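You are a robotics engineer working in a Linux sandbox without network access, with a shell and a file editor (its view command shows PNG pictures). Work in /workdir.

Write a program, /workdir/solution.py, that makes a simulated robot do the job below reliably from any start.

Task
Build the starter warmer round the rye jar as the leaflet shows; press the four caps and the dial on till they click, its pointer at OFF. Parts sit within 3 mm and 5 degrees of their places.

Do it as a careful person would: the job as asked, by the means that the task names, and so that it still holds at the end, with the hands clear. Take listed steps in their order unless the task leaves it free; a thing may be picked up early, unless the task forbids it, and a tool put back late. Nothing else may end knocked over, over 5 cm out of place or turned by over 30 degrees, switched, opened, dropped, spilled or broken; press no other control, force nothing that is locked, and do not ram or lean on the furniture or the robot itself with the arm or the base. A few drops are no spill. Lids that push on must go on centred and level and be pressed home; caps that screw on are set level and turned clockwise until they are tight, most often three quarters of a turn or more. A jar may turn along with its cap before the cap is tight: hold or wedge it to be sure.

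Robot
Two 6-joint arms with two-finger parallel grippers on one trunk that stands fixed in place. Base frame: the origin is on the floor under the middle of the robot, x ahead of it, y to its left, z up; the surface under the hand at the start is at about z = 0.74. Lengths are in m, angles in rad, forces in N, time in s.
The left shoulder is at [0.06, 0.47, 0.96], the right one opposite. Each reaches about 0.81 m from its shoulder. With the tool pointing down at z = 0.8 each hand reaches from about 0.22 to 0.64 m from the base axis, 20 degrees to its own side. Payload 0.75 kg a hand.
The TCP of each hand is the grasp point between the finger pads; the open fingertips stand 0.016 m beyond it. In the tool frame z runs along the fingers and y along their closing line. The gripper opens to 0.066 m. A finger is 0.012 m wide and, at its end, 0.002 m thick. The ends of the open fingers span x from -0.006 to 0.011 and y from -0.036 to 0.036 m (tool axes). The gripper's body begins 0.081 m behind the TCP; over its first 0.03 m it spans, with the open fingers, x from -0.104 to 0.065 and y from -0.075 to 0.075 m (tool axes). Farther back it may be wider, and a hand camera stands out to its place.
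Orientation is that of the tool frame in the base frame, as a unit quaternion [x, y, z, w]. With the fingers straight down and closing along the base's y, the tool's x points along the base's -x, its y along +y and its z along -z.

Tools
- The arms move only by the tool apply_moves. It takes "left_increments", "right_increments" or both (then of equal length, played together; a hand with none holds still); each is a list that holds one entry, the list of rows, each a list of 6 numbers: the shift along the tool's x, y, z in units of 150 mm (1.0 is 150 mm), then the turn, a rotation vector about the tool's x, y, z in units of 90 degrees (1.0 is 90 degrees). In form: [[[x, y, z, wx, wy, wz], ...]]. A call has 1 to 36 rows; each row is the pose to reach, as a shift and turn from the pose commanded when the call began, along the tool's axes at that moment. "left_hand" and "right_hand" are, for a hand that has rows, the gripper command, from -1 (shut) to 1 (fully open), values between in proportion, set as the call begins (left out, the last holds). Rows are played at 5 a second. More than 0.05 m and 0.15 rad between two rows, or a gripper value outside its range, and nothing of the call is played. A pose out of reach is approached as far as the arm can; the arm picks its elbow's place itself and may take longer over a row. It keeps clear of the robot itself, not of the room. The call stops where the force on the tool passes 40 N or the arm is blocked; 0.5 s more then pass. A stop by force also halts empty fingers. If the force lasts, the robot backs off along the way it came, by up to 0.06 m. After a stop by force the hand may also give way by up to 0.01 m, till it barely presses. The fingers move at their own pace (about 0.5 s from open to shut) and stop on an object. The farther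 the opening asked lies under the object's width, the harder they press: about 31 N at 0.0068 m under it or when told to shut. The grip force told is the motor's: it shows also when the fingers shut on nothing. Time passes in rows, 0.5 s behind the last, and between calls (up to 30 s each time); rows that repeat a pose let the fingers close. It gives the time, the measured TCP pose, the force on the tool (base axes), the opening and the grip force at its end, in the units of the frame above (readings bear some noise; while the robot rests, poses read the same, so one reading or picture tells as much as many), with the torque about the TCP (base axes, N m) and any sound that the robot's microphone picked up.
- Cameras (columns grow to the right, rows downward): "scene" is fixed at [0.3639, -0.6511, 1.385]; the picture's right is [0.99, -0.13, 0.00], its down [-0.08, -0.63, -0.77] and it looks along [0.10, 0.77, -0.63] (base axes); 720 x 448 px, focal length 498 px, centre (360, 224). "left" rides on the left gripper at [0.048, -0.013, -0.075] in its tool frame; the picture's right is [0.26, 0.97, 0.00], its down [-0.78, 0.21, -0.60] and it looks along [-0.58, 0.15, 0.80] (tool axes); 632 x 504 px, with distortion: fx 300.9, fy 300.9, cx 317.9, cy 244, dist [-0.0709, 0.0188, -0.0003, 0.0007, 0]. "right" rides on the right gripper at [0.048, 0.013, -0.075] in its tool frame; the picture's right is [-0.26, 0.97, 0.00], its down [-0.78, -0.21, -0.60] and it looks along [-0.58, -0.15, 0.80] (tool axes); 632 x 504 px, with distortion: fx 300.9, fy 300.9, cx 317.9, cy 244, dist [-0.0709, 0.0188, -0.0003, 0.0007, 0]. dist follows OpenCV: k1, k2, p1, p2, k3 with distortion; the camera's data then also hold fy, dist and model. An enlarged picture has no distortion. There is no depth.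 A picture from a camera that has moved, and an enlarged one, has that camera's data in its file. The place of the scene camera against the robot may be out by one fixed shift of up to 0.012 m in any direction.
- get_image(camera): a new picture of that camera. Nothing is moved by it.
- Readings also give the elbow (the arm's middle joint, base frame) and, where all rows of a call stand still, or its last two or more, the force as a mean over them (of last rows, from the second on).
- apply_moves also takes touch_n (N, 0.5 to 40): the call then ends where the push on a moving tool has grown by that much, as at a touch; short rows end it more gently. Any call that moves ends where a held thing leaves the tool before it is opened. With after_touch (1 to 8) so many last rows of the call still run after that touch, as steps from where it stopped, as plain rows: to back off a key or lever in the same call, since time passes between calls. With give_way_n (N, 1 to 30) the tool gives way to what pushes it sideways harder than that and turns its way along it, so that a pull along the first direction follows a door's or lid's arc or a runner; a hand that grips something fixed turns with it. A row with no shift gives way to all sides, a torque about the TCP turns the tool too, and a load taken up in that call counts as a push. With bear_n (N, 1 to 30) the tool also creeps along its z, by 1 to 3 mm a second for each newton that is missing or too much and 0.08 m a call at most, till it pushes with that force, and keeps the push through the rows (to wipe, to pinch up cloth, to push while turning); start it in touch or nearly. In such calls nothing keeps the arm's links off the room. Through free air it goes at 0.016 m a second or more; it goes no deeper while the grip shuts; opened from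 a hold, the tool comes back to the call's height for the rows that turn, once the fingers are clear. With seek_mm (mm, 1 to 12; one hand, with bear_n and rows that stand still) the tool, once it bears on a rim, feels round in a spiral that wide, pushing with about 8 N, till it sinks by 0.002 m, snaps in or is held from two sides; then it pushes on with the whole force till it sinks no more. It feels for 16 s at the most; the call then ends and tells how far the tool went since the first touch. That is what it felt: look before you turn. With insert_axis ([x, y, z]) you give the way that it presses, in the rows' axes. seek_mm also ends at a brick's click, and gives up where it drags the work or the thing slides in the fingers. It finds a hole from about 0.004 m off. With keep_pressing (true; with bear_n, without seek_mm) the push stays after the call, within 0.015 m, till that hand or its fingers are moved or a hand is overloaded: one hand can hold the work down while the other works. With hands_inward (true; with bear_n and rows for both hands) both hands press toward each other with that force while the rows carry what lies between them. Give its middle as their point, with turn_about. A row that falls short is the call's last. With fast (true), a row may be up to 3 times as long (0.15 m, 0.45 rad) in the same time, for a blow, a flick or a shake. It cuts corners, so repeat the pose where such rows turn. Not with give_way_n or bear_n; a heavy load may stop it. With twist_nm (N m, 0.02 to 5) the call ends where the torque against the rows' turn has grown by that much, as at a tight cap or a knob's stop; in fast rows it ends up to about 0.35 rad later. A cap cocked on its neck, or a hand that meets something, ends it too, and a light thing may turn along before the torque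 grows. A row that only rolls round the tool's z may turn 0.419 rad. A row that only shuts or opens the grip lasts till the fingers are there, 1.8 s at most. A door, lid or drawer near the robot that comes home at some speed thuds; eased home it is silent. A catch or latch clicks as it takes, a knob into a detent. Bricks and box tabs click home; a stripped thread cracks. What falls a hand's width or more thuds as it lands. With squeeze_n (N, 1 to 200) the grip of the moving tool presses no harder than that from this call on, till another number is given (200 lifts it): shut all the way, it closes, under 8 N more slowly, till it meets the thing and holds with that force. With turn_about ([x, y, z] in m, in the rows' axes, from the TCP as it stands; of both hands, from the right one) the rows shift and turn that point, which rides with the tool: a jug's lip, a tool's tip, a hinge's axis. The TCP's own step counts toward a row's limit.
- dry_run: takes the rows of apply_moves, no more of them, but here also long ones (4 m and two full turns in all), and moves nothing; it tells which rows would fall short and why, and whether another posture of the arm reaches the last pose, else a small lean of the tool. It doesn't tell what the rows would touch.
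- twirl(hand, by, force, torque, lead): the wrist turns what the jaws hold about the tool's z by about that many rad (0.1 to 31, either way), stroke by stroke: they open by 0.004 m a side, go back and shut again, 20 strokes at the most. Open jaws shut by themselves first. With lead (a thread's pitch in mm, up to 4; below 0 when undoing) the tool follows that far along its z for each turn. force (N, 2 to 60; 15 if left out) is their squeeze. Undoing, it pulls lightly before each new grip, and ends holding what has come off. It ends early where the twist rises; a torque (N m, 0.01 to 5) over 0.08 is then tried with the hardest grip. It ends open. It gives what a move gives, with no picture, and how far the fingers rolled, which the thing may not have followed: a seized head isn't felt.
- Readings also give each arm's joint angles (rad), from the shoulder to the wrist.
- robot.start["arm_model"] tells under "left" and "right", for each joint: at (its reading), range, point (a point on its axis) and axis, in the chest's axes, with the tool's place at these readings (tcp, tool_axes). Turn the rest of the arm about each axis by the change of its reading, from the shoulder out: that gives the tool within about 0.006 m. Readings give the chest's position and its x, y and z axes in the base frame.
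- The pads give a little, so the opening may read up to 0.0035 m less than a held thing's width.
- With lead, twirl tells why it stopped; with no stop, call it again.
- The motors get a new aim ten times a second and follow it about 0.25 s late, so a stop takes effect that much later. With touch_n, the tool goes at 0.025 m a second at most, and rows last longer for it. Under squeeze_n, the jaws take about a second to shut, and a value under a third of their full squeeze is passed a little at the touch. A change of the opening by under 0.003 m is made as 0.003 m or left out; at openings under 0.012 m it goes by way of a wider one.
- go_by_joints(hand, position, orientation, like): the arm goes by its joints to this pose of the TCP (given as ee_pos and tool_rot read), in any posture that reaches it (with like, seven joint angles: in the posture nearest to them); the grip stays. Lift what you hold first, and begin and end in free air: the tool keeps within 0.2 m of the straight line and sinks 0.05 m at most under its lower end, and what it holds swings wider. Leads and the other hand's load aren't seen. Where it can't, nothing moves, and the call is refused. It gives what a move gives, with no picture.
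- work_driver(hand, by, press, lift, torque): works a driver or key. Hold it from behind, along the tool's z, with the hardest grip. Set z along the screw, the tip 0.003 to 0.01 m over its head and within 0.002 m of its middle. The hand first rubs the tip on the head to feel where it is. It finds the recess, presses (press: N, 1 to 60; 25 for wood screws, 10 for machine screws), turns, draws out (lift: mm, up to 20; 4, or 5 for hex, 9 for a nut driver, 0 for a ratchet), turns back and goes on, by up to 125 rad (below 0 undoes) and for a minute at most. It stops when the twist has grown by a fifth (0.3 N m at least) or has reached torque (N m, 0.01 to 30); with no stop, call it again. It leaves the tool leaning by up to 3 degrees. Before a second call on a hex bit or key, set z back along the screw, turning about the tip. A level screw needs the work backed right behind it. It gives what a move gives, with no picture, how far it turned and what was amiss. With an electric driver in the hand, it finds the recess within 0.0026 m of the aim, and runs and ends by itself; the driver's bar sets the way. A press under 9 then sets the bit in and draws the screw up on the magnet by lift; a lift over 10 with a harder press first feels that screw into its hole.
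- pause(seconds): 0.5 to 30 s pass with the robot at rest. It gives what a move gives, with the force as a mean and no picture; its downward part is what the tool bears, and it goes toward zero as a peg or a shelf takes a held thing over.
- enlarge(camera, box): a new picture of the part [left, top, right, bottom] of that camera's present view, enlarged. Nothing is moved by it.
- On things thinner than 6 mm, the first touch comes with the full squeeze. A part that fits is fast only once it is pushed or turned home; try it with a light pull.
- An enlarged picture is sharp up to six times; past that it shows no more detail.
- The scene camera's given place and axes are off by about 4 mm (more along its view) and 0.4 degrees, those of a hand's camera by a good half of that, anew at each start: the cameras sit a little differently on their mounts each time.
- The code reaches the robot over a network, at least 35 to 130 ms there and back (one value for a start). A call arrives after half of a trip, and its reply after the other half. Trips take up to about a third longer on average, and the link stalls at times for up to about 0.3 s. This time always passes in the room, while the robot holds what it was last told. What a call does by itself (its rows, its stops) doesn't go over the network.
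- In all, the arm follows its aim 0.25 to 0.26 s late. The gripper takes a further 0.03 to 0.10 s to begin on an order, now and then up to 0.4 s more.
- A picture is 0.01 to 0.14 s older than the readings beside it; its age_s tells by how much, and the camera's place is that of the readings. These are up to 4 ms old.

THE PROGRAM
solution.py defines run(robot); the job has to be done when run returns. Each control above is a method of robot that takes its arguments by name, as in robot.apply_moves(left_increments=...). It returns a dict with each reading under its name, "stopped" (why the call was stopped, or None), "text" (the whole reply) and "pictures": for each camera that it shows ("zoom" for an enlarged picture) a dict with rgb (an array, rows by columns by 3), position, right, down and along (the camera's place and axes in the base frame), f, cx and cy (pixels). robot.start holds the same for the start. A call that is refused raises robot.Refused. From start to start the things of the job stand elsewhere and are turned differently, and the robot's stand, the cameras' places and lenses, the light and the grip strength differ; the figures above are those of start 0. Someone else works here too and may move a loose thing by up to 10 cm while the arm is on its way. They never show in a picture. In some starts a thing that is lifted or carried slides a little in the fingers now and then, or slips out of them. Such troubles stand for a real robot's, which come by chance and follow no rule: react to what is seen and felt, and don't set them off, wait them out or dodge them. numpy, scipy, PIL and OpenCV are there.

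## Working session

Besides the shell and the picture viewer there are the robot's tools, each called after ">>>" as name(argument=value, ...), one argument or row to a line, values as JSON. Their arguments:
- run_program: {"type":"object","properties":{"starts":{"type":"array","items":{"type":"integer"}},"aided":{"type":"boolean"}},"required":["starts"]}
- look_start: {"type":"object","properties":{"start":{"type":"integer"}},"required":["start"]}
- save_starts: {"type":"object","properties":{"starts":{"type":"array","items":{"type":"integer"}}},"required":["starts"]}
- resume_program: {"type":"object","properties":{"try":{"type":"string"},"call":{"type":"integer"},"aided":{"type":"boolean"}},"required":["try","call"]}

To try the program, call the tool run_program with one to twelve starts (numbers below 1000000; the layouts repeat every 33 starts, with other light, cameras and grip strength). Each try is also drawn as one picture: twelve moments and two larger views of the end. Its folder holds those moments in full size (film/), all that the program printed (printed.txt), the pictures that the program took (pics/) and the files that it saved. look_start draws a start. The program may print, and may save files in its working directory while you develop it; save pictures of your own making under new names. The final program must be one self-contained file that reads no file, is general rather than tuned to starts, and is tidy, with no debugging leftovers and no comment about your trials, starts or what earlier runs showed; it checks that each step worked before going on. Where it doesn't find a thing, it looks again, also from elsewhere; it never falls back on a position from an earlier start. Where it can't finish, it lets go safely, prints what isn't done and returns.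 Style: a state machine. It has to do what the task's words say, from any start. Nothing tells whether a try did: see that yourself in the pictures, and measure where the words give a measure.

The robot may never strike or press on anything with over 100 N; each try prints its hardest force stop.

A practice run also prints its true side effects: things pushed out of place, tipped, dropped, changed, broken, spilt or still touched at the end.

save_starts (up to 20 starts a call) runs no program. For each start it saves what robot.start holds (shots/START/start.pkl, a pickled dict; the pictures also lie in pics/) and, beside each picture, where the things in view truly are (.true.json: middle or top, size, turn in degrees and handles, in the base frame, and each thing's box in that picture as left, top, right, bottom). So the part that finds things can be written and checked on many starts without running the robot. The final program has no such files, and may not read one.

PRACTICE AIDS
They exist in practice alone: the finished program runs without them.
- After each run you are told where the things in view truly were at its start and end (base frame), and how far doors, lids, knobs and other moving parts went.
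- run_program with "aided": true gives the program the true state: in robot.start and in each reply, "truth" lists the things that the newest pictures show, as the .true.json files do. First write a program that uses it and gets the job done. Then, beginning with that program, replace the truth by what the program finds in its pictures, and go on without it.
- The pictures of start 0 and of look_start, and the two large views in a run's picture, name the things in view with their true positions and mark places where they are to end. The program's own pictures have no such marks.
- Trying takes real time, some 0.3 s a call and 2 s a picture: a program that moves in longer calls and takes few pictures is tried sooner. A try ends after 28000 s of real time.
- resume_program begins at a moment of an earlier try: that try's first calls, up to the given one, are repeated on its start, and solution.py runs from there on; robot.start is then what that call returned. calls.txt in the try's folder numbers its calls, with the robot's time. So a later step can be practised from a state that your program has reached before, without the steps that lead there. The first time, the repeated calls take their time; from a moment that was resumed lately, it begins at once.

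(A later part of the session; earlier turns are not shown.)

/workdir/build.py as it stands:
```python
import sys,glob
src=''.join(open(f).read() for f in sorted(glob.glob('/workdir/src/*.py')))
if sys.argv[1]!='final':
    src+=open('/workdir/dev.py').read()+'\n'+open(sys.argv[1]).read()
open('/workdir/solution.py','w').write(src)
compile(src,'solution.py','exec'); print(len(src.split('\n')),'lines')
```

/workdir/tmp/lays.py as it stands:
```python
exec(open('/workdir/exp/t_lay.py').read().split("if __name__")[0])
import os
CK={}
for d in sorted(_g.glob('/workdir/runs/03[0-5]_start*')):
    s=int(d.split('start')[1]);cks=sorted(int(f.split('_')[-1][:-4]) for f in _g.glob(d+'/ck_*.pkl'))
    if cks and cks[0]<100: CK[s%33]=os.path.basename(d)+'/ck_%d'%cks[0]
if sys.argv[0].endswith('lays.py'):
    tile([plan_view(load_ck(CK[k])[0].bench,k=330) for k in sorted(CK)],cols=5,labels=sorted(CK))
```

```bash
cd /workdir && cat src/g_hands.py
```

```text
# ---------------------------------------------------------------- handling

# Where a part is aimed, in millimetres off its seat, at each try to get it in.
TRIES = ((0, 0), (0, 0), (2, 0), (-1, 1.7), (-1, -1.7))
STANDING = (0.005, 0.005, 0.0015, 0.004, 0.004, 0.05)  # how far from its expected pose a thing on the table may show
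ALONG_PADS = np.array([1, 0, 1, 0, 1, 0])  # the tool's twists in which a held part can slide
JOLTED = np.array([1, 1, 3, 2, 2, 1])  # how much more play a held part has once it has borne on something
WRENCHED = (0.004, 0.0015, 0.006, 0.03, 0.2, 0.03)  # the play of a part that has tipped between the fingers
COCKED = (0.005, 0.005, 0.004, 0.2, 0.2, 0.2)  # the same for one that has tipped on its seat


def or_else(found, attempt):
    """A fit or, where that is poor, the outcome of a bolder attempt if that is very good."""
    bolder = attempt() if found.support < 0.5 else found
    return bolder if bolder.support > 0.75 else found


class Hands:
    """Picks parts up and puts them down, each time guided by the hand's own camera."""

    def __init__(self, bench):
        self.bench, self.robot = bench, bench.robot

    # ---- looking from close by

    def sight(self, arm, thing):
        """Measures a thing from close by; returns its pose as this posture of the arm shows it.

        Of a part in a rack, the rack tells where its foot is and its own top how it leans.
        """
        bench, carrier = self.bench, self.bench.carrier(thing)
        view = bench.picture(arm, np.vstack([solid.corners for solid in thing.bodies()]), 0.015)
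        outline, guess, spread = above(thing.outline, thing.crown), thing.frame, STANDING
        if carrier is bench.base:
            spread = np.r_[STANDING[:3], thing.stray[3:5], STANDING[5]]
        elif carrier:
            slot, spread = inverse(carrier.frame) @ thing.frame, thing.stance
            guess = self.accept(carrier, search(view, carrier.outline, carrier.frame, STANDING, bench.screens(carrier))) @ slot
        return self.accept(thing, search(view, outline, guess, spread, bench.screens(thing)))

    def accept(self, thing, found):
        """Takes on a fit as a thing's pose, unless too little of the thing is in view to tell."""
        self.robot.note("sight", thing.name, untwist(inverse(thing.frame) @ found.frame) * 1e3, round(found.support, 2), found.count)
        if found.sought < 17:
            return thing.frame
        if found.support < thing.sure:
            raise Lost(thing, "is not where it was")
        thing.move(found.frame if thing in self.bench.base.riders else level(found.frame, thing.frame[2, 3]))
        return found.frame

    def sight_load(self, arm, view, jolted=False):
        """Measures how the part lies in the fingers, in which it may have slid down or, once jolted, up."""
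        part, fingers = arm.load, view.fingers
        arm.check_hold()
        hold = arm.first_hold @ twist(untwist(inverse(arm.first_hold) @ arm.hold) * ALONG_PADS)
        view.fingers = [] if part.flush else fingers
        attempt = partial(search, view, joined((part.outline, inverse(hold), ())), view.tool, lift=0.012 if jolted else -0.008)
        found = or_else(attempt(part.play * JOLTED), partial(attempt, WRENCHED)) if jolted else attempt(part.play)
        view.fingers = fingers
        self.robot.note("hold", untwist(inverse(view.tool) @ found.frame) * 1e3, round(found.support, 2), found.count)
        if found.support > 0.35:
            arm.hold = hold @ inverse(found.frame) @ view.tool
        part.frame = view.tool @ inverse(arm.hold)

    def sight_assembly(self, view, without):
        """Measures the base by all that is on it and then, at that height, by the top frame alone where that shows well.

        Returns its pose as this picture shows it.
        """
        base, seen, spread = self.bench.base, None, np.array([0.003, 0.003, 0.0015, 0.003, 0.003, 0.008])
        whole = search(view, self.bench.marks((Base, Post, Frame, Jar), without), base.frame, spread)
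        if whole.count >= 25 and whole.support >= 0.3:
            seen, spread[2] = whole.frame, 0.0003
        top = search(view, self.bench.marks((Frame,), without), base.frame if seen is None else seen, spread)
        if top.count >= 35 and top.support >= 0.35:
            seen = top.frame
        if seen is None:
            self.robot.note("base unseen", round(whole.support, 2), whole.count)
            if whole.sought > 70:
                raise Lost(base, "is not where it was")
            return base.frame
        self.robot.note("base", untwist(inverse(base.frame) @ seen) * 1e3, round(whole.support, 2), whole.count, top.count)
        base.move(level(seen, BASE_TOP))
        return seen

    # ---- taking

    def grasp(self, arm, part, hold):
        """Shuts the fingers on a part, looking at it on the way down and once more before they close."""
        self.bench.travel(arm, arm.solve(part.frame @ standing_off(type(part), hold)), part.opening())
        seen = self.sight(arm, part)
        arm.shift(seen @ standing_off(type(part), hold) @ flat(z=0.006))
        arm.shift(raised(part.gripped(seen) @ hold, 0.013), stride=0.01)
        if arm.glide(part.gripped(seen) @ hold, np.zeros(3), gate=0.007) > 0.003:
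            raise Lost(part, "is in the way of the fingers")
        astray = untwist(inverse(part.gripped(self.sight(arm, part)) @ hold) @ arm.tool)
        if np.hypot(*astray[:2]) > 0.004:
            raise Setback(f"the fingers are not round the middle of the {part.name}")
        arm.grip(0)
        self.robot.note("grip", astray * 1e3, arm.opening * 1e3)
        if abs(arm.opening - part.width + 0.001) > 0.004 or arm.opening < 0.0007:
            raise Lost(part, "is not between the fingers")
        arm.load = part
        arm.hold = arm.first_hold = hold @ twist(astray * ALONG_PADS)

    def lift(self, arm, height):
        """Takes the held part straight up, and out of what it stood in."""
        arm.shift(raised(arm.tool, height), stride=0.008)
        self.bench.lifted(arm.load)

    def let_go(self, arm):
        """Opens the fingers and draws them back till they are clear of the part."""
        part = arm.load
        clear = arm.tool @ inverse(arm.hold) @ standing_off(type(part), arm.hold)
        arm.grip(part.opening())
        arm.load = None
        arm.shift(clear, stride=0.01)

    def withdraw(self, arm):
        """Draws an empty hand back from among the things."""
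        if clearance(arm.bulk(arm.joints, hand_balls(WIDEST)), self.bench.obstacles()) < 0.015:
            arm.grip(min(arm.opening + 0.008, WIDEST))
            path = [arm.drawn_in(arm.tool @ flat(z=-back)) for back in np.arange(1, 7) * 0.01]
            arm.pursue([joints for joints in path if joints is not None] or [arm.joints])

    # ---- putting

    def poise(self, arm, rim):
        """Brings the held part in line with a pose, a little above it."""
        height = max((arm.tool @ inverse(arm.hold))[2, 3] - rim[2, 3], 0.014)
        arm.shift(raised(rim, height) @ arm.hold, stride=0.005)
        arm.glide(raised(rim, 0.008) @ arm.hold, inverse(arm.hold)[:3, 3])

    def lower(self, arm, target, rise, past=0.002):
        """Eases the held part down to a pose, the last of the way inside something; returns how far it falls short."""
        return arm.glide(raised(target, -past) @ arm.hold, inverse(arm.hold)[:3, 3], gate=rise + past + 0.001) - past

    def set_down(self, arm, target):
        """Stands the held part on the table or in its rack, and lets go."""
        part, rise = arm.load, (RACK_TOP - RACK_FLOOR) * arm.load.racked
        self.bench.travel(arm, arm.solve(raised(target, rise + HOVER) @ arm.hold))
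        self.sight_load(arm, self.bench.picture(arm))
        for offset in TRIES:
            self.poise(arm, raised(target, rise))
            if self.lower(arm, target @ flat(*np.multiply(offset, MM)), rise) < 0.005:
                part.frame = level(arm.tool @ inverse(arm.hold), part.floor)
                return self.let_go(arm)
        raise Setback(f"the {part.name} does not go down")

    def put_back(self, arm, origin, rack):
        """Stands the held part where it came from or, if that fails, on a free spot."""
        part = arm.load
        try:
            self.set_down(arm, origin)
        except Setback:
            if rack or arm.load is None or not arm.has_hold():
                raise
            self.set_down(arm, plan_unloading(self.bench, arm, [drum(0.03, 0, MM).at(origin)]))
        if rack:
            rack.riders.append(part)

    def abandon(self, arm):
        """Lowers what a hand still holds straight down till it bears on something, and lets go."""
        if arm.load:
            height = (arm.tool @ inverse(arm.hold))[2, 3] - TABLE
            path = [arm.drawn_in(raised(arm.tool, -depth)) for depth in np.linspace(0, height + 0.008, MOST_ROWS - 6)]
            arm.drive(arm.aims_along([joints for joints in path if joints is not None] or [arm.joints]), touching=True, touch_n=8)
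            self.let_go(arm)

    def enter(self, arm, seat, target):
        """Lowers the held part into a seat that guides it, feeling for the way where it lands on a rim; tells whether it is in."""
        part, short = arm.load, self.lower(arm, target, seat.rise)
        doubtful = short > seat.slack if part.clicks else not part.sturdy
        if short > seat.slack and part.sturdy and part.racked:
            arm.grip(None)
            self.sight_load(arm, self.bench.picture(arm), jolted=True)
            short = self.lower(arm, target, seat.rise)
            self.robot.note("again", short * 1e3)
        for width in (0.002, 0.004):
            if short > seat.slack and not arm.clicked and part.sturdy:
                arm.seek(width)
                short = (arm.tool @ inverse(arm.hold))[2, 3] - target[2, 3]
                self.robot.note("seek", untwist(inverse(target) @ arm.tool @ inverse(arm.hold)) * 1e3)
        self.robot.note("down", short * 1e3, arm.force)
        if short < seat.slack and doubtful and not arm.clicked:
            self.sight_load(arm, self.bench.picture(arm), jolted=True)
            self.robot.note("in", untwist(inverse(target) @ part.frame) * 1e3)
            return part.frame[2, 3] - target[2, 3] < seat.slack + 0.002 and lean_of(part.frame) < (5 + 4 * part.clicks) * DEG
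        return short < seat.slack or arm.clicked

    def land(self, arm, target):
        """Lowers the held part on a seat that does not guide it; tells whether it stands well there."""
        return self.lower(arm, target, 0.0, past=0.0) < 0.003 and apart(arm.tool @ inverse(arm.hold), target) < 0.0013

    def insert(self, arm, seat, place):
        """Carries the held part over its seat and puts it in, looking at both before each try."""
        part, bench = arm.load, self.bench
        bench.travel(arm, arm.solve(raised(bench.base.frame @ place, seat.rise + HOVER) @ arm.hold))
        for count, offset in enumerate((None,) + TRIES):
            view = bench.picture(arm)
            self.sight_load(arm, view, jolted=count > 1)
            target = self.sight_assembly(view, part) @ place
            if offset:
                if self.enter(arm, seat, target @ flat(*np.multiply(offset, MM))) if seat.rise else self.land(arm, target):
                    part.frame = bench.base.frame @ place
                    return
                depth = target[2, 3] + seat.rise - (arm.tool @ inverse(arm.hold))[2, 3]
                arm.shift(raised(arm.tool, 0.004 + max(depth, 0)), stride=0.008)
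            self.poise(arm, raised(target, seat.rise))
        raise Setback(f"the {part.name} does not go into its place")

    def press(self, arm):
        """Presses the held part down as hard as the grip allows, unless it has clicked already, and eases off."""
        if not arm.clicked:
            arm.bear(10, 15)
        arm.grip(None)

    def push(self, arm, part):
        """Presses a part that has just been let go harder, with the shut fingertips on its top."""
        start, heights = arm.tool, carry(arm.tool, PAD)[:, 2]
        tip = PAD[heights < heights.min() + 0.0005].mean(0)
        goal = flat(*carry(self.sight(arm, part), part.height * UP) - carry(start, tip)) @ start
        arm.grip(0)
        arm.shift(raised(goal, 0.009), stride=0.006)
        arm.glide(raised(goal, -0.003), tip, gate=0.007)
        arm.bear(10, 15, 20, 25, 30)
        arm.shift(start, stride=0.006, touching=True)
        arm.grip(part.opening())

    def misfit(self, arm, seat, sure=0.35):
        """Measures a part that has been let go; returns its shift and turn from its seat."""
        part, bench = seat.part, self.bench
        place = level(inverse(bench.base.frame) @ part.frame, seat.place[2, 3])
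        base = self.sight_assembly(bench.picture(arm), part)
        view = bench.picture(arm, np.vstack([solid.corners for solid in part.bodies()]), 0.015)
        attempt = partial(search, view, above(part.outline, part.crown), screens=bench.screens(part), lift=0.008)
        found = or_else(attempt(part.turned(base @ place, [view]), part.stray), partial(attempt, base @ place, COCKED))
        error = untwist(level(inverse(base @ seat.place) @ found.frame))
        error[3], error[5] = lean_of(found.frame), wrap(error[5], seat.period) if seat.period else 0
        self.robot.note("check", error * 1e3, round(found.support, 2), found.count)
        if found.support < sure:
            raise Lost(part, "is not in its place")
        part.frame = bench.base.frame @ inverse(base) @ found.frame
        return error

    # ---- dragging

    def drag(self, drag):
        """Slides the base, or a rack, over the table leg by leg.

        The hand turns as the base is seen to turn, and aims ahead by as much as the arm gives under its pull.
        """
        arm, thing, bench = drag.arm, drag.thing, self.bench
        self.grasp(arm, drag.handle, drag.hold)
        inward = inverse(thing.frame) @ drag.handle.frame @ drag.hold
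        pivot, astray, give = flat(*carry(inward, drag.handle.pinch(drag.hold))), 0.0, np.zeros(2)
        for count, step in enumerate(drag.path + drag.path[-1:] * 2 * (thing is bench.base)):
            goal = step @ pivot @ flat(yaw=astray) @ inverse(pivot) @ inward
            if count >= len(drag.path) and apart(arm.tool, goal) < 0.004:
                break
            goal = goal if arm.line(arm.tool, flat(*give) @ goal) is None else flat(*give) @ goal
            arm.shift(goal, stride=0.006, touching=True)
            thing.move(level(arm.tool @ inverse(inward), thing.floor))
            if thing is bench.base:
                give = 0.8 * np.clip(goal[:2, 3] - arm.tool[:2, 3], -0.02, 0.02)
                view = bench.picture(arm)
                guesses = [thing.frame @ pivot @ flat(yaw=yaw) @ inverse(pivot) for yaw in (0, -0.08, 0.08)]
                found = max((fit([view], Base.outline, guess, [0.005, 0.005, 0.002, 0.01, 0.01, 0.1], COARSE) for guess in guesses),
                            key=lambda found: found.count)
                if found.support > 0.5:
                    thing.move(level(found.frame, BASE_TOP))
                    astray = wrap(yaw_of(thing.frame) - yaw_of(step))
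                    astray -= np.clip(2 * astray, -0.06, 0.06)
                self.robot.note("drag", untwist(inverse(step) @ thing.frame) * 1e3, round(found.support, 2), arm.force, arm.opening * 1e3)
            if not arm.has_hold() or abs(astray) > 0.2:
                raise Lost(thing, "does not follow the hand")
        self.let_go(arm)
```

```bash
cd /workdir && cat src/h_job.py dev.py exp/r_job.py
```

```text
# ---------------------------------------------------------------- the job

MOST_SETBACKS = 20
MOST_DRAGS = 9
MOST_ASIDES = 20
EASY = 4.0  # the cost up to which a direct way is taken without a thought of handing the part on


class Job:
    """The state machine. Each state does one thing and returns the next state."""

    def __init__(self, robot):
        self.robot, self.bench = robot, Bench(robot)
        self.hands, self.steps = Hands(self.bench), leaflet_steps()
        self.seat = self.plan = None  # the seat being filled, and the way being taken
        self.onward = self.arrange  # the state that had a part put aside
        self.origin = None  # where the part in the hand came from: its pose and what it stood in
        self.drags, self.asides = 0, 0  # how many drags there were, and how many parts were put aside
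        self.stuck = []  # the parts not to be put aside any more
        self.trouble, self.setbacks = None, 0
        self.troubles = Setback, robot.Refused, ValueError, IndexError  # the last two from a picture that shows too little

    def run(self, state):
        while state:
            self.robot.state(self, state)
            try:
                state = state()
            except self.troubles as trouble:
                print(f"Setback: {trouble}.")
                self.trouble, self.setbacks = trouble, self.setbacks + 1
                if self.plan:
                    self.plan.arm.mishaps.append(self.plan.arm.tool)
                state = self.recover if self.setbacks <= MOST_SETBACKS else self.finish

    def seats(self):
        return [seat for step in self.steps for seat in step]

    # ---- getting ready

    def calibrate(self):
        bench = self.bench
        for arm in (bench.right, bench.left):
            bench.learn_wood(arm, bench.overview(arm, [(0.42, 0.05 * arm.side)]))
        bench.search_base()
        bench.calibrate(len(BASE_POSTURES))
        return self.survey

    def survey(self):
        """Finds all things; while some are missing, it looks from further places."""
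        bench, views = self.bench, []
        for shift in ((0, 0), (0.06, 0.07), (-0.05, -0.08)):
            for arm in bench.arms:
                new = bench.overview(arm, np.add(SURVEY_SPOTS[arm.name], shift))
                bench.learn_wood(arm, new)
                views += new
            missing = bench.take_stock(views)
            if not missing:
                return self.arrange
        raise Setback("not found: " + ", ".join(missing))

    def arrange(self):
        """Step 1: stands the racks and the base where the hands can work, with what is in the way put aside."""
        bench, self.seat, self.onward = self.bench, None, self.arrange
        racks = [rack for rack in bench.all(PostRack) + bench.all(PaneRack) if rack.riders]
        movable = all(seat.done and seat.kind in (Dial, Plate) for seat in self.seats() if seat.part)
        for thing in racks + [bench.base] * movable:
            self.plan = self.drags < MOST_DRAGS and plan_drag(bench, thing, self.stuck)
            if self.plan and not self.plan.in_the_way:
                return self.drag
            if self.plan:
                part, path = self.plan.in_the_way[0], self.plan.path
                swept = [solid.at(step) for step in path for solid in thing.solids]
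                self.plan = plan_aside(bench, part, swept, path[-1] if thing is bench.base else bench.base.frame)
                self.stuck += [] if self.plan else [part]
                return self.pick if self.plan else self.arrange
        return self.clear

    def drag(self):
        self.drags += 1
        self.hands.drag(self.plan)
        return self.arrange

    def clear(self):
        """Moves away what the walls would shut in, and measures the base anew if it has moved."""
        bench = self.bench
        if apart(bench.base.frame, bench.stands[-1]) > 0.01:
            bench.calibrate(4)
        for part in bench.loose():
            if isinstance(part, (Frame, Cap, Lid, Toppled)) and part not in self.stuck and apart(part.frame, bench.base.frame) < 0.2 and hindered(bench, part, 4, [TOWER.at(bench.base.frame)]):
                self.plan = plan_aside(bench, part, [], bench.base.frame)
                self.stuck.append(part)
                if self.plan:
                    return self.pick
        return self.choose

    # ---- one part after the other

    def choose(self):
        """Takes up the leaflet's next step: its farthest seat first, with the part that is easiest to bring."""
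        bench, self.onward = self.bench, self.choose
        step = next((step for step in self.steps if not all(seat.done for seat in step)), None)
        if step is None:
            return self.finish
        for part in bench.all(Toppled):
            self.seat, self.plan = None, plan_righting(bench, part)
            if self.plan:
                return self.pick
            if all(other in bench.base.riders for other in bench.all(part.upright)) and part.upright is step[0].kind:
                raise Lost(part, "cannot be stood up")
        seats = sorted((seat for seat in step if not seat.done),
                       key=lambda seat: (not seat.part, -reaches(bench, (bench.base.frame @ seat.place)[:, 3])[0]))
        for seat in seats:
            parts = [seat.part] if seat.part else [part for part in bench.all(seat.kind) if part not in bench.base.riders]
            self.seat, self.plan = seat, best_plan(bench, parts, seat.targets(bench.base.frame), seat)
            if not (seat.kind.racked or seat.part or self.plan and self.plan.cost < EASY):
                relay = plan_relay(bench, parts, seat, self.plan.cost - 2 if self.plan else np.inf)
                if relay:
                    self.seat, self.plan = None, relay
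            if self.plan:
                return self.reseat if seat.part else self.pick
        self.seat, self.plan = None, plan_access(bench, parts)
        if self.plan:
            return self.pick
        raise Lost(parts[0], "cannot be brought to its place")

    def pick(self):
        arm, part = self.plan.arm, self.plan.part
        self.asides += not self.seat
        if self.asides > MOST_ASIDES:
            return self.finish
        self.hands.grasp(arm, part, self.plan.hold)
        self.origin = part.frame, self.bench.carrier(part)
        self.hands.lift(arm, part.lift)
        return self.insert if self.seat else self.put_aside

    def put_aside(self):
        self.hands.set_down(self.plan.arm, self.plan.target)
        if isinstance(self.plan.part, Toppled):
            self.bench.relocate(self.plan.part)
        return self.onward

    def insert(self):
        arm, seat, base = self.plan.arm, self.seat, self.bench.base
        turn = yaw_of(inverse(base.frame @ seat.place) @ self.plan.target)
        arm.clicked = False
        self.hands.insert(arm, seat, seat.place @ flat(yaw=turn - (wrap(turn, seat.period) if seat.period else 0)))
        seat.part = arm.load
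        base.riders.append(seat.part)
        return self.press if seat.kind.clicks else self.release

    def press(self):
        self.hands.press(self.plan.arm)
        return self.release

    def release(self):
        self.hands.let_go(self.plan.arm)
        self.seat.clicked = self.seat.kind.clicks and self.plan.arm.clicked
        return self.check

    def check(self):
        """Looks at how a part sits; of a cap that has clicked and not come off again, that tells enough."""
        seat = self.seat
        if (seat.period or not seat.clicked) and not seat.fits(self.hands.misfit(self.plan.arm, seat)):
            raise Setback(f"the {seat.kind.name} does not sit right")
        return self.push if seat.kind.clicks and not seat.clicked else self.tick_off

    def tick_off(self):
        seat, place = self.seat, self.bench.base.frame @ self.seat.place
        offset = inverse(place) @ seat.part.frame
        seat.part.frame = place @ (flat(yaw=yaw_of(offset)) if seat.rise else level(offset, 0.0))
        seat.done = True
        return self.choose

    def push(self):
        arm, seat = self.plan.arm, self.seat
        self.hands.push(arm, seat.part)
        seat.clicked = arm.clicked
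        if not seat.clicked:
            raise Setback(f"the {seat.kind.name} has not clicked")
        return self.check

    def reseat(self):
        """Takes hold of a part that does not sit right: to turn and press it, or to lift it and put it in anew."""
        arm, seat, part = self.plan.arm, self.seat, self.seat.part
        self.hands.grasp(arm, part, self.plan.hold)
        arm.clicked = seat.clicked
        askew = apart(part.frame, self.bench.base.frame @ seat.place) > 0.0025 or lean_of(part.frame) > 5 * DEG
        if not part.clicks or askew and not seat.clicked:
            seat.part = None
            self.hands.lift(arm, seat.rise + 0.008)
            return self.insert
        if seat.period:
            turn = yaw_of(inverse(part.frame) @ self.bench.base.frame @ seat.place)
            arm.shift(arm.tool @ inverse(arm.hold) @ flat(yaw=turn) @ arm.hold)
        return self.press

    # ---- when something has gone wrong, and at the end

    def free_hands(self):
        """Puts back what a hand holds and draws both hands clear; returns a part that has slipped out, if any."""
        bench, fallen = self.bench, None
        for arm in bench.arms:
            part = arm.load
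            if part and not arm.has_hold():
                arm.load = None
                if not isinstance(self.plan, Drag):
                    fallen, part.frame = part, level(arm.tool @ inverse(arm.hold), part.floor)
                    bench.lifted(part)
            elif part and (part is bench.base or bench.carrier(part)):
                self.hands.let_go(arm)
            elif part:
                self.hands.put_back(arm, *self.origin)
            self.hands.withdraw(arm)
        return fallen

    def recover(self):
        """Frees the hands and looks for what is lost; what slipped out over its rack or its seat is sought there first."""
        bench, seat = self.bench, self.seat
        fallen = self.free_hands()
        if not bench.clutter:
            return self.calibrate
        if fallen and seat and apart(fallen.frame, bench.base.frame @ seat.place) < 0.01:
            seat.part, fallen.frame = fallen, level(fallen.frame, (bench.base.frame @ seat.place)[2, 3])
            bench.base.riders.append(fallen)
            self.plan.arm.grip(fallen.opening())
            return self.check
        lost = fallen or getattr(self.trouble, "thing", None)
        if fallen and fallen.racked and apart(fallen.frame, self.origin[0]) < 0.01:
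            fallen.frame = self.origin[0]
            self.origin[1].riders.append(fallen)
        elif lost:
            self.seat = next((seat for seat in self.seats() if seat.part is lost), None)
            if self.seat:
                return self.look_again
            bench.relocate(bench.carrier(lost) or lost)
        return self.arrange

    def look_again(self):
        """Looks from further sides at a seat in which its part was not seen, before that is sought elsewhere."""
        bench, seat, part = self.bench, self.seat, self.seat.part
        seat.done, top = False, carry(bench.base.frame @ seat.place, part.height * UP)
        for side, arm in itertools.product((0, 60 * DEG), bench.arms):
            with suppress(Lost):
                if bench.face(arm, top, 0.16, 0.08, side, side):
                    fits = seat.fits(self.hands.misfit(arm, seat, part.sure))
                    return self.tick_off if fits and seat.clicked == part.clicks else self.choose
        seat.part = None
        bench.lifted(part)
        bench.relocate(part)
        return self.arrange

    def finish(self):
        """Leaves the hands empty and clear, and tells what is not done."""
        last = [partial(action, arm) for action in (self.hands.abandon, self.bench.park) for arm in self.bench.arms]
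        for action in [self.free_hands] + last:
            try:
                action()
            except self.troubles as trouble:
                print(f"While clearing the hands: {trouble}.")
        left = [seat.kind.name for seat in self.seats() if not seat.done]
        print("Not done: " + ", ".join(left) + "." if left else "The warmer is built.")


def run(robot):
    job = Job(robot)
    job.run(job.calibrate)


# ================================================================ development harness
import sys, pickle as _pk, time as _tm, os as _os, traceback as _tb
class _Lost(Lost):
    def __init__(s,*a): Exception.__init__(s,*a)
class Logged:
    def __init__(s, robot):
        s._r = robot; s.start = robot.start; s.Refused = robot.Refused; s.log = []; s.truth = robot.start.get('truth'); s.offset = 0; s.scene = robot.start.get('pictures', {}).get('scene')
        s.log.append(('start', {}, s._slim(robot.start), 0))
    def _slim(s, r):
        d = {a: b for a, b in r.items() if a != 'pictures'}
        d['pictures'] = {c: {a: b for a, b in p.items() if a != 'rgb'} for c, p in r.get('pictures', {}).items()}
        return d
    def __getattr__(s, name):
        if name.startswith('_'): raise AttributeError(name)
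        def call(**k):
            t = _tm.time()
            try: r = getattr(s._r, name)(**k)
            except s.Refused as e:
                s.log.append((name, k, {'refused': str(e)}, 0)); print('REFUSED', e); raise
            s.log.append((name, k, s._slim(r), _tm.time() - t))
            if r.get('truth'): s.truth = r['truth']
            extra = [l for l in r['text'].split('\n') if not l.startswith(('time_s', 'left_', 'right_', 'chest', 'left joints', 'right joints', 'taken', 'stops so far')) and 'of its own' not in l]
            if extra: print('   [%d %.1fs]' % (s.offset + len(s.log) - 1, r.get('time_s', 0)), ' | '.join(extra)[:400])
            return r
        return call
    def note(s, *a):
        if a[0] == 'glide':
            s.trail = getattr(s, '_trail', []); s._trail = s.trail + ['%.1f,%.1f,%.0f/%.0f' % (*a[1], a[2][2])]; return
        if getattr(s, '_trail', None): print('   glide', ' '.join(s._trail)); s._trail = []
        print('  ', *[np.round(x, 1) if isinstance(x, (np.ndarray, np.floating)) else x for x in a])
    def spy(s, p, half=0.09):
        c = s.scene
        v = View(c); u = v.pixels(np.array(p)); h = half * v.focal / np.linalg.norm(np.array(p) - v.eye)
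        s.enlarge(camera='scene', box=[int(x) for x in np.clip([u[0] - h * 1.6, u[1] - h, u[0] + h * 1.6, u[1] + h], 0, [720, 448, 720, 448])])
    def mark(s, state, label):
        n = s.offset + len(s.log) - 1
        class P(_pk.Pickler):
            def persistent_id(_, o):
                if o is s: return ('robot',)
                if isinstance(o, type) and o.__name__ == 'Tipped': return ('tipped', o.upright.__name__, o.tip)
                if isinstance(o, type) and globals().get(o.__name__) is o and o.__module__ == __name__: return ('class', o.__name__)
        P(open('ck_%d.pkl' % n, 'wb')).dump((state, n, s.scene))
        print('@%d %.0fs %s' % (n, max(l[2].get('time_s', 0) for l in s.log[-4:]), label))
    def state(s, job, state):
        n = state.__name__
        if n in ('arrange', 'choose', 'recover'): s.mark((job, n), n)
        if n == 'drag':
            p = job.plan; print(n, p.thing.name, p.arm.name, 'tilt %.0f' % (np.arcsin(-p.hold[2, 0]) / DEG), p.thing.frame[:2, 3].round(3), '->', p.path[-1][:2, 3].round(3), '%.0f' % (wrap(yaw_of(p.path[-1]) - yaw_of(p.thing.frame)) / DEG))
        if n in ('pick', 'reseat', 'push'):
            p = job.plan; print(n, p.part.name, p.arm.name, 'tilt %.0f cost %.1f' % (np.arcsin(-p.hold[2, 0]) / DEG, p.cost), p.part.frame[:2, 3].round(3), '->', p.target[:2, 3].round(3), '%.0f' % (wrap(yaw_of(p.target) - yaw_of(p.part.frame)) / DEG))
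        if n == 'recover': s.troubles = getattr(s, '_troubles', []); s._troubles = s.troubles + ['@%d %s' % (s.offset + len(s.log) - 1, job.trouble)]
        if n == 'recover' and len(s._troubles) > LIMIT: raise EOFError
    def restore(s):
        if s.start['time_s'] < 1: return None
        class U(_pk.Unpickler):
            def persistent_load(_, p): return s if p[0] == 'robot' else toppled(globals()[p[1]], p[2]) if p[0] == 'tipped' else _Lost if p[1]=='Lost' else globals()[p[1]]
        state, s.offset, s.scene = U(open(open('/workdir/resume.txt').read().strip(), 'rb')).load()
        for a in state[0].bench.arms: a.__dict__.setdefault('mishaps', []); a.__dict__.setdefault('first_hold', a.hold)
        state[0].__dict__.setdefault('onward', state[0].choose)
        return state
    def save(s):
        _pk.dump(s.log, open('log.pkl', 'wb'))
def run(robot):
    robot = Logged(robot)
    np.set_printoptions(precision=4, suppress=True, linewidth=200)
    try: dev_run(robot)
    except Exception: print('\n'.join(l for l in _tb.format_exc().split('\n') if '~~' not in l and '^^' not in l)[-900:])
    finally:
        robot.save(); sys.stdout.write('#' * 0)

LIMIT=6
def dev_run(robot):
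    # the long log goes to a file; only setbacks and the end are printed
    import builtins
    out=open('trace.txt','w');real=builtins.print
    def both(*a,**k):
        real(*a,**k,file=out,flush=True)
        t=' '.join(map(str,a))
        if t.startswith(('Setback','Not done','The warmer','While','Traceback','REFUSED')) or 'Error' in t or 'thud' in t: real('@%d'%(robot.offset+len(robot.log)-1),t[-500:] if 'Error' in t else t[:130])
    globals()['print']=both
    job,name=robot.restore() or (Job(robot),'calibrate')
    try: job.run(getattr(job,name))
    except EOFError: pass
```

```bash
cd /workdir && cp -r src bak/src_047 && awk 'length>125 {print FILENAME":"FNR": "length}' src/*.py | wc -l && awk 'length>125 {print FILENAME":"FNR": "$0}' src/*.py; grep -n "robot" src/*.py | grep -v "robot.note" ; cat exp/t_syn.py; cat tmp/ed.py
```

```text
30
src/a_head.py:160:         return np.vstack([np.zeros((0, 6))] + [segment(a, b, max(1, round(np.linalg.norm(b - a) / spacing))) for a, b in ends])
src/c_view.py:116:     merit = np.where((inner >= slope[:, :-2]) & (inner > slope[:, 2:]) & (abs(share) < 1.2), inner, 0) * np.exp(-0.5 * share ** 2)
src/c_view.py:170:             yield name, sign, rows[:, :3], pixels, tangents[:, ::-1] * [1, -1], view.focal / np.linalg.norm(points - view.eye, axis=1)
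src/c_view.py:242:     These lie round the guess and, with a lift, round a pose that much higher too. To be taken, one has to fit clearly better.
src/c_view.py:253:             if found.support > 0.5 and found.count > 1.1 * first.count + 2 and merit(found) > max(merit(best), 1.2 * merit(first) + 3):
src/d_parts.py:171:                 ("red", -1, np.vstack([rectangle(-wide, wide, at - long, at + long, z, 0.001, wide / 6) for at in cls.slots]))]
src/e_bench.py:46:         patches = cv2.connectedComponents(cv2.morphologyEx((bare > 0.5).astype("u1"), cv2.MORPH_OPEN, np.ones((3, 3), "u1")))[1]
src/e_bench.py:50:         self.distance = (cv2.distanceTransform(1 - taken, cv2.DIST_L2, 5) - cv2.distanceTransform(taken, cv2.DIST_L2, 5)) * grid.cell
src/e_bench.py:161:             eye = target + height * UP - rot([0, 0, bearing + round_by]) @ [away, 0, 0] - rot([0, 0, bearing]) @ [extra, 0, 0]
src/e_bench.py:191:                     guesses.append(flat(grid.xs[column], grid.ys[row], BASE_TOP, yaws[sector[scores[sector, row, column].argmax()]]))
src/e_bench.py:241:             return np.concatenate([values] + [weight @ untwist(inverse(arm.tool_at(joints) @ arm.mount @ seen) @ self.stands[k])
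src/e_bench.py:294:         return [found for found in self.find(landed, views, 4, part, self.base) if self.base.bodies()[0].gap(found.frame[:3, 3]) < MM]
src/f_plan.py:96:     mishaps = sum(apart(tools[0], tool) < 0.025 and np.linalg.norm(untwist(inverse(tool) @ tools[0])[3:]) < 0.22 for tool in arm.mishaps)
src/f_plan.py:194:     cost = excess(reaches(bench, slots)[0].max(-1), thing.easy_reach, 0.012) + excess(tilted.max(-1), thing.easy_reach, 0.003)
src/f_plan.py:254:             cost = taking + costs[curve, steps] + strain(arm, [step @ inward for step in [thing.frame] + path], handle.opening(), solids)
src/f_plan.py:256:                 limit, best = cost, Drag(arm, thing, handle, hold, path, list(itertools.compress(others, blocked[1:, curve, steps])))
src/f_plan.py:258:         moved = [solid.at(best.path[-1] @ inverse(thing.frame)) for each in [thing] + thing.riders for solid in each.bodies()]
src/f_plan.py:273:         spots.append([(-score, spot) for spot in poses if score > -1000 and floor.room(carry(spot, part.skin())).min() > 0.008])
src/f_plan.py:281:         return excess(reach, 0.53, 0.04) + excess(-reach, -0.33, 0.02) + 4 * np.linalg.norm(places - part.frame[:3, 3], axis=-1)
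src/f_plan.py:313:         if other is not part and apart(part.frame, other.frame) < 0.2 and cost_to_take(bench, part, without=[other]) < np.inf:
src/f_plan.py:338:         return cheapest_first((cost + toll, spot @ resting(part.upright, part.tip - QUARTER + lean * DEG) @ inverse(part.attitude))
src/f_plan.py:341:     spots = cheapest_first((cost, spot @ flat(yaw=yaw)) for arm in bench.arms for (cost, spot), *_ in spots_for(bench, arm, part, 12)
src/g_hands.py:40:             guess = self.accept(carrier, search(view, carrier.outline, carrier.frame, STANDING, bench.screens(carrier))) @ slot
src/g_hands.py:45:         self.robot.note("sight", thing.name, untwist(inverse(thing.frame) @ found.frame) * 1e3, round(found.support, 2), found.count)
src/g_hands.py:59:         attempt = partial(search, view, joined((part.outline, inverse(hold), ())), view.tool, lift=0.012 if jolted else -0.008)
src/g_hands.py:169:             arm.drive(arm.aims_along([joints for joints in path if joints is not None] or [arm.joints]), touching=True, touch_n=8)
src/g_hands.py:173:         """Lowers the held part into a seat that guides it, feeling for the way where it lands on a rim; tells whether it is in."""
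src/g_hands.py:270:                 found = max((fit([view], Base.outline, guess, [0.005, 0.005, 0.002, 0.01, 0.01, 0.1], COARSE) for guess in guesses),
src/g_hands.py:276:                 self.robot.note("drag", untwist(inverse(step) @ thing.frame) * 1e3, round(found.support, 2), arm.force, arm.opening * 1e3)
src/h_job.py:91:             if isinstance(part, (Frame, Cap, Lid, Toppled)) and part not in self.stuck and apart(part.frame, bench.base.frame) < 0.2 and hindered(bench, part, 4, [TOWER.at(bench.base.frame)]):
src/a_head.py:3:Lengths are in metres and angles in radians. A pose is a 4 x 4 matrix in the robot's base frame.
src/b_arm.py:51:    def __init__(self, robot, name):
src/b_arm.py:52:        self.robot, self.name = robot, name
src/b_arm.py:67:        self.read(robot.start)
src/b_arm.py:150:        reply = self.robot.apply_moves(**options)
src/e_bench.py:61:    def __init__(self, robot):
src/e_bench.py:62:        self.robot = robot
src/e_bench.py:63:        self.left, self.right = self.arms = Arm(robot, "left"), Arm(robot, "right")
src/e_bench.py:64:        self.lenses = {arm: robot.start["pictures"][arm.name] for arm in self.arms}
src/e_bench.py:147:            return View(self.robot.get_image(camera=arm.name)["pictures"][arm.name], arm)
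src/e_bench.py:155:        return View(self.robot.enlarge(camera=arm.name, box=box)["pictures"]["zoom"], arm)
src/g_hands.py:24:        self.bench, self.robot = bench, bench.robot
src/h_job.py:14:    def __init__(self, robot):
src/h_job.py:15:        self.robot, self.bench = robot, Bench(robot)
src/h_job.py:23:        self.troubles = Setback, robot.Refused, ValueError, IndexError  # the last two from a picture that shows too little
src/h_job.py:27:            self.robot.state(self, state)
src/h_job.py:266:def run(robot):
src/h_job.py:267:    job = Job(robot)
"""offline planner on made-up mixes of the known layouts: python3 exp/t_syn.py FROM TO"""
exec(open('/workdir/tmp/lays.py').read().split("if sys.argv[0]")[0])
import copy
KNOWN={k:load_ck(v)[0].bench for k,v in CK.items()}
def gap(a,b):
    pa=np.vstack([wire(s,8) for s in a.bodies()[:4]]);pb=np.vstack([wire(s,8) for s in b.bodies()[:4]]);pa[:,2]=pb[:,2]=TABLE+.002
    return min(min(s.gap(pa).min() for s in b.bodies()),min(s.gap(pb).min() for s in a.bodies()),apart(a.frame,b.frame)-.04 if Frame in(type(a),type(b)) else 1)
def made_up(seed):
    rng=np.random.default_rng(seed);ks=list(KNOWN)
    while True:
        a=int(rng.choice(ks));b=load_ck(CK[a])[0].bench;done=b.all(Leaflet);ok=True
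        for t in b.all(PostRack)+b.all(PaneRack)+[b.base]+b.loose():
            for n in range(60):
                src=KNOWN[a] if isinstance(t,Rack) and rng.random()<.5 else KNOWN[int(rng.choice(ks))]
                o=src.all(type(t));o=o[rng.integers(len(o))].frame
                yaw=yaw_of(o)+rng.normal(0,.08) if isinstance(t,(Rack,Base)) else rng.uniform(-3,3)
                t.move(flat(*o[:2,3]+rng.normal(0,.012,2),o[2,3],yaw));t.home=t.frame
                p=np.vstack([s.corners for s in t.bodies()]);p[:,2]=TABLE
                if b.clutter.gap(p).min()>.012 and all(gap(t,x)>(.018 if t.radius>.08 and x.radius>.08 else .012) for x in done): break
            else: ok=False;break
            done.append(t)
        if ok: b.stands=[b.base.frame];return b,rng
class Dry(Job):
    def __init__(s,b,rng):
        Bench_=globals()['Bench'];globals()['Bench']=lambda r:b
        Job.__init__(s,s);globals()['Bench']=Bench_;s.out=[];b.calibrate=lambda n:b.stands.append(b.base.frame);s.pic=None;s.worst=0;s.rng=rng
        s.moves=int(rng.integers(0,12))
    class Refused(Exception):pass
    def state(s,*a):pass
    def drag(s):
        d=s.plan;s.drags+=1;t=d.thing
        s.out.append('[%s %s t%.0f %.0fmm %.0fdeg]'%(t.name,d.arm.name[0],np.arcsin(-d.hold[2,0])/DEG,apart(d.path[-1],t.frame)*1e3,wrap(yaw_of(d.path[-1])-yaw_of(t.frame))/DEG));t.move(d.path[-1]);return s.arrange
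    def nudge(s,t):
        b=s.bench;start=t.frame
        for n in range(50):
            t.frame=flat(*rot([0,0,s.rng.uniform(0,7)])@[s.rng.uniform(.03,.1),0,0])@start
            p=np.vstack([x.corners for x in t.bodies()]);p[:,2]=TABLE
            if b.clutter.gap(p).min()>.02 and min(reaches(b,t.frame[:,3]))<.7 and all(gap(t,x)>.02 for x in b.things if x is not t and not b.carrier(x)): s.out.append('<moved %s>'%t.name);return
        t.frame=start
    def pick(s):
        p,b=s.plan,s.bench
        if not p.part.racked:
            s.moves-=1
            if s.moves==-1: s.nudge(p.part);return s.arrange
        s.asides+=not s.seat
        if s.asides>MOST_ASIDES: s.out.append('TOO MANY');return None
        if s.seat and s.pic is None:s.pic=plan_view(b,s.old,330)
        s.out.append(('%s:%s%.0f' if s.seat else '(%s %s%.0f)')%(type(p.part).__name__[:3],p.arm.name[0],p.cost))
        if s.seat: s.worst=max(s.worst,p.cost)
        b.lifted(p.part);p.part.frame=p.target
        if s.seat: s.seat.part,s.seat.done=p.part,True;b.base.riders.append(p.part)
        return s.choose if s.seat else s.onward
    def recover(s):s.out.append('FAIL %s'%s.trouble);return None
    def finish(s):return None
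def one(seed):
    b,rng=made_up(seed);first=plan_view(b,k=330);j=Dry(b,rng);j.old=b.base.bodies();t0=time.time();j.run(j.arrange)
    off=[(round(apart(r.frame,r.home)*1e3),round(wrap(yaw_of(r.frame)-yaw_of(r.home))/DEG)) for r in b.all(Rack)]
    good=all(x.done for x in j.seats()) and max(o[0] for o in off)<47
    print(seed,'ok' if good else 'BAD','worst %.0f'%j.worst,' '.join(j.out),np.round(reaches(b,b.base.frame[:,3]),3),off,'%.0fs'%(time.time()-t0),flush=True)
    Image.fromarray(np.hstack([first,plan_view(b,j.old,330)])).save('/workdir/tmp/syn/%d.png'%seed);return j
if sys.argv[0].endswith('t_syn.py'):
    for seed in (range(int(sys.argv[1]),int(sys.argv[2])) if sys.argv[1]!='-' else map(int,sys.argv[2:])): one(seed)
def sub(f,a,b,n=1):
    s=open('/workdir/src/'+f).read(); assert s.count(a)>=1,(f,a)
    if n: assert s.count(a)==n,(f,a,s.count(a))
    open('/workdir/src/'+f,'w').write(s.replace(a,b))
def cut(f,start,end,new):
    s=open('/workdir/src/'+f).read(); assert s.count(start)==1,(f,start,s.count(start)); i=s.index(start); j=s.index(end,i+1) if end else len(s)
    open('/workdir/src/'+f,'w').write(s[:i]+new+s[j:])
```

```bash
cd /workdir && (python3 build.py exp/r_job.py; timeout 560 python3 exp/t_syn.py 200 212 > tmp/syn_200.txt 2>&1 &) ; awk 'length>120 && length<=125 && !/robot.note/ {print FILENAME":"FNR": "$0}' src/*.py
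```

```text
2525 lines
src/a_head.py:150:         pairs = np.array([(face, other, *np.delete(hull.simplices[face], k)) for face, others in enumerate(hull.neighbors)
src/b_arm.py:119:         return np.vstack([balls(carry(self.root @ tool, hand[:, :3]), hand[:, 3]), balls(carry(self.root, forearm), 0.04)])
src/b_arm.py:180:         """How far the shoulder may rise in a row: stretched far, above all with a heavy load, it stalls when hurried."""
src/b_arm.py:224:         """Eases a point of the tool down to its goal, steering it sideways; it lingers at the gate's height till in line.
src/c_view.py:163:     """Yields feature, sign, points, pixels, normals and pixels a metre for each piece of an outline that a view shows."""
src/d_parts.py:33:     play = (0.003, 0.0015, 0.003, 0.015, 0.03, 0.03)  # how far it may shift and turn between the fingers, in the tool's axes
src/e_bench.py:91:         return [TABLE_TOP, TRUNK] + NEIGHBOURS + ([self.clutter] if self.clutter else UNSURVEYED) + self.bodies(*without)
src/e_bench.py:103:             return [joints] + [arm.drawn_in(raised(tool, (height - tool[2, 3]) * (k + 1) / count)) for k in range(count)]
src/e_bench.py:120:         """Takes an arm to a set of joint readings, and sets its fingers there; the other arm gets out of the way first."""
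src/e_bench.py:240:             self.stands = [stand @ flat(x, y, 0, yaw) for stand, (x, y, yaw) in zip(stands, values[split:].reshape(-1, 3))]
src/e_bench.py:263:         """Up to so many things of a kind, off the known ones but some; both their pattern and their outline have to fit."""
src/f_plan.py:33:         """Whether a part with this shift, lean and turn sits right; of one that has clicked, only the turn can be wrong."""
src/f_plan.py:87:         if joints is None or joints[1] > MOST_DROOP or joints[2] < LEAST_BEND or abs(joints - postures[-2:][0]).max() > 1:
src/f_plan.py:105:     for tilting, degrees in sorted((care * (degrees / 15) ** 2 + excess(-degrees, 20, 8), degrees) for degrees in tilts):
src/f_plan.py:142:                 known[key] = strain(arm, [raised(end, up) for up in (rise + HOVER, rise / 2, 0)], part.opening(), solids)
src/f_plan.py:244:     for tilting, taking, handle, arm, hold in ways_to_take(bench, [thing] if thing is bench.base else thing.riders, 0.2):
src/f_plan.py:259:         best.in_the_way += [part for part in near if part not in best.in_the_way and apart(part.frame, best.path[-1]) < 0.25
src/f_plan.py:265:     """Some good places on the table for a part, well apart; each is a list of pairs of cost and pose, variously turned."""
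src/f_plan.py:303:     targets = [(cost + strain(arm, [raised(target, up) @ arm.hold for up in (HOVER, 0)], part.opening(), solids), target)
src/g_hands.py:68:         """Measures the base by all that is on it and then, at that height, by the top frame alone where that shows well.
src/g_hands.py:190:             return part.frame[2, 3] - target[2, 3] < seat.slack + 0.002 and lean_of(part.frame) < (5 + 4 * part.clicks) * DEG
src/g_hands.py:206:                 if self.enter(arm, seat, target @ flat(*np.multiply(offset, MM))) if seat.rise else self.land(arm, target):
src/h_job.py:23:         self.troubles = Setback, robot.Refused, ValueError, IndexError  # the last two from a picture that shows too little
src/h_job.py:115:             parts = [seat.part] if seat.part else [part for part in bench.all(seat.kind) if part not in bench.base.riders]
src/h_job.py:219:         """Frees the hands and looks for what is lost; what slipped out over its rack or its seat is sought there first."""
```

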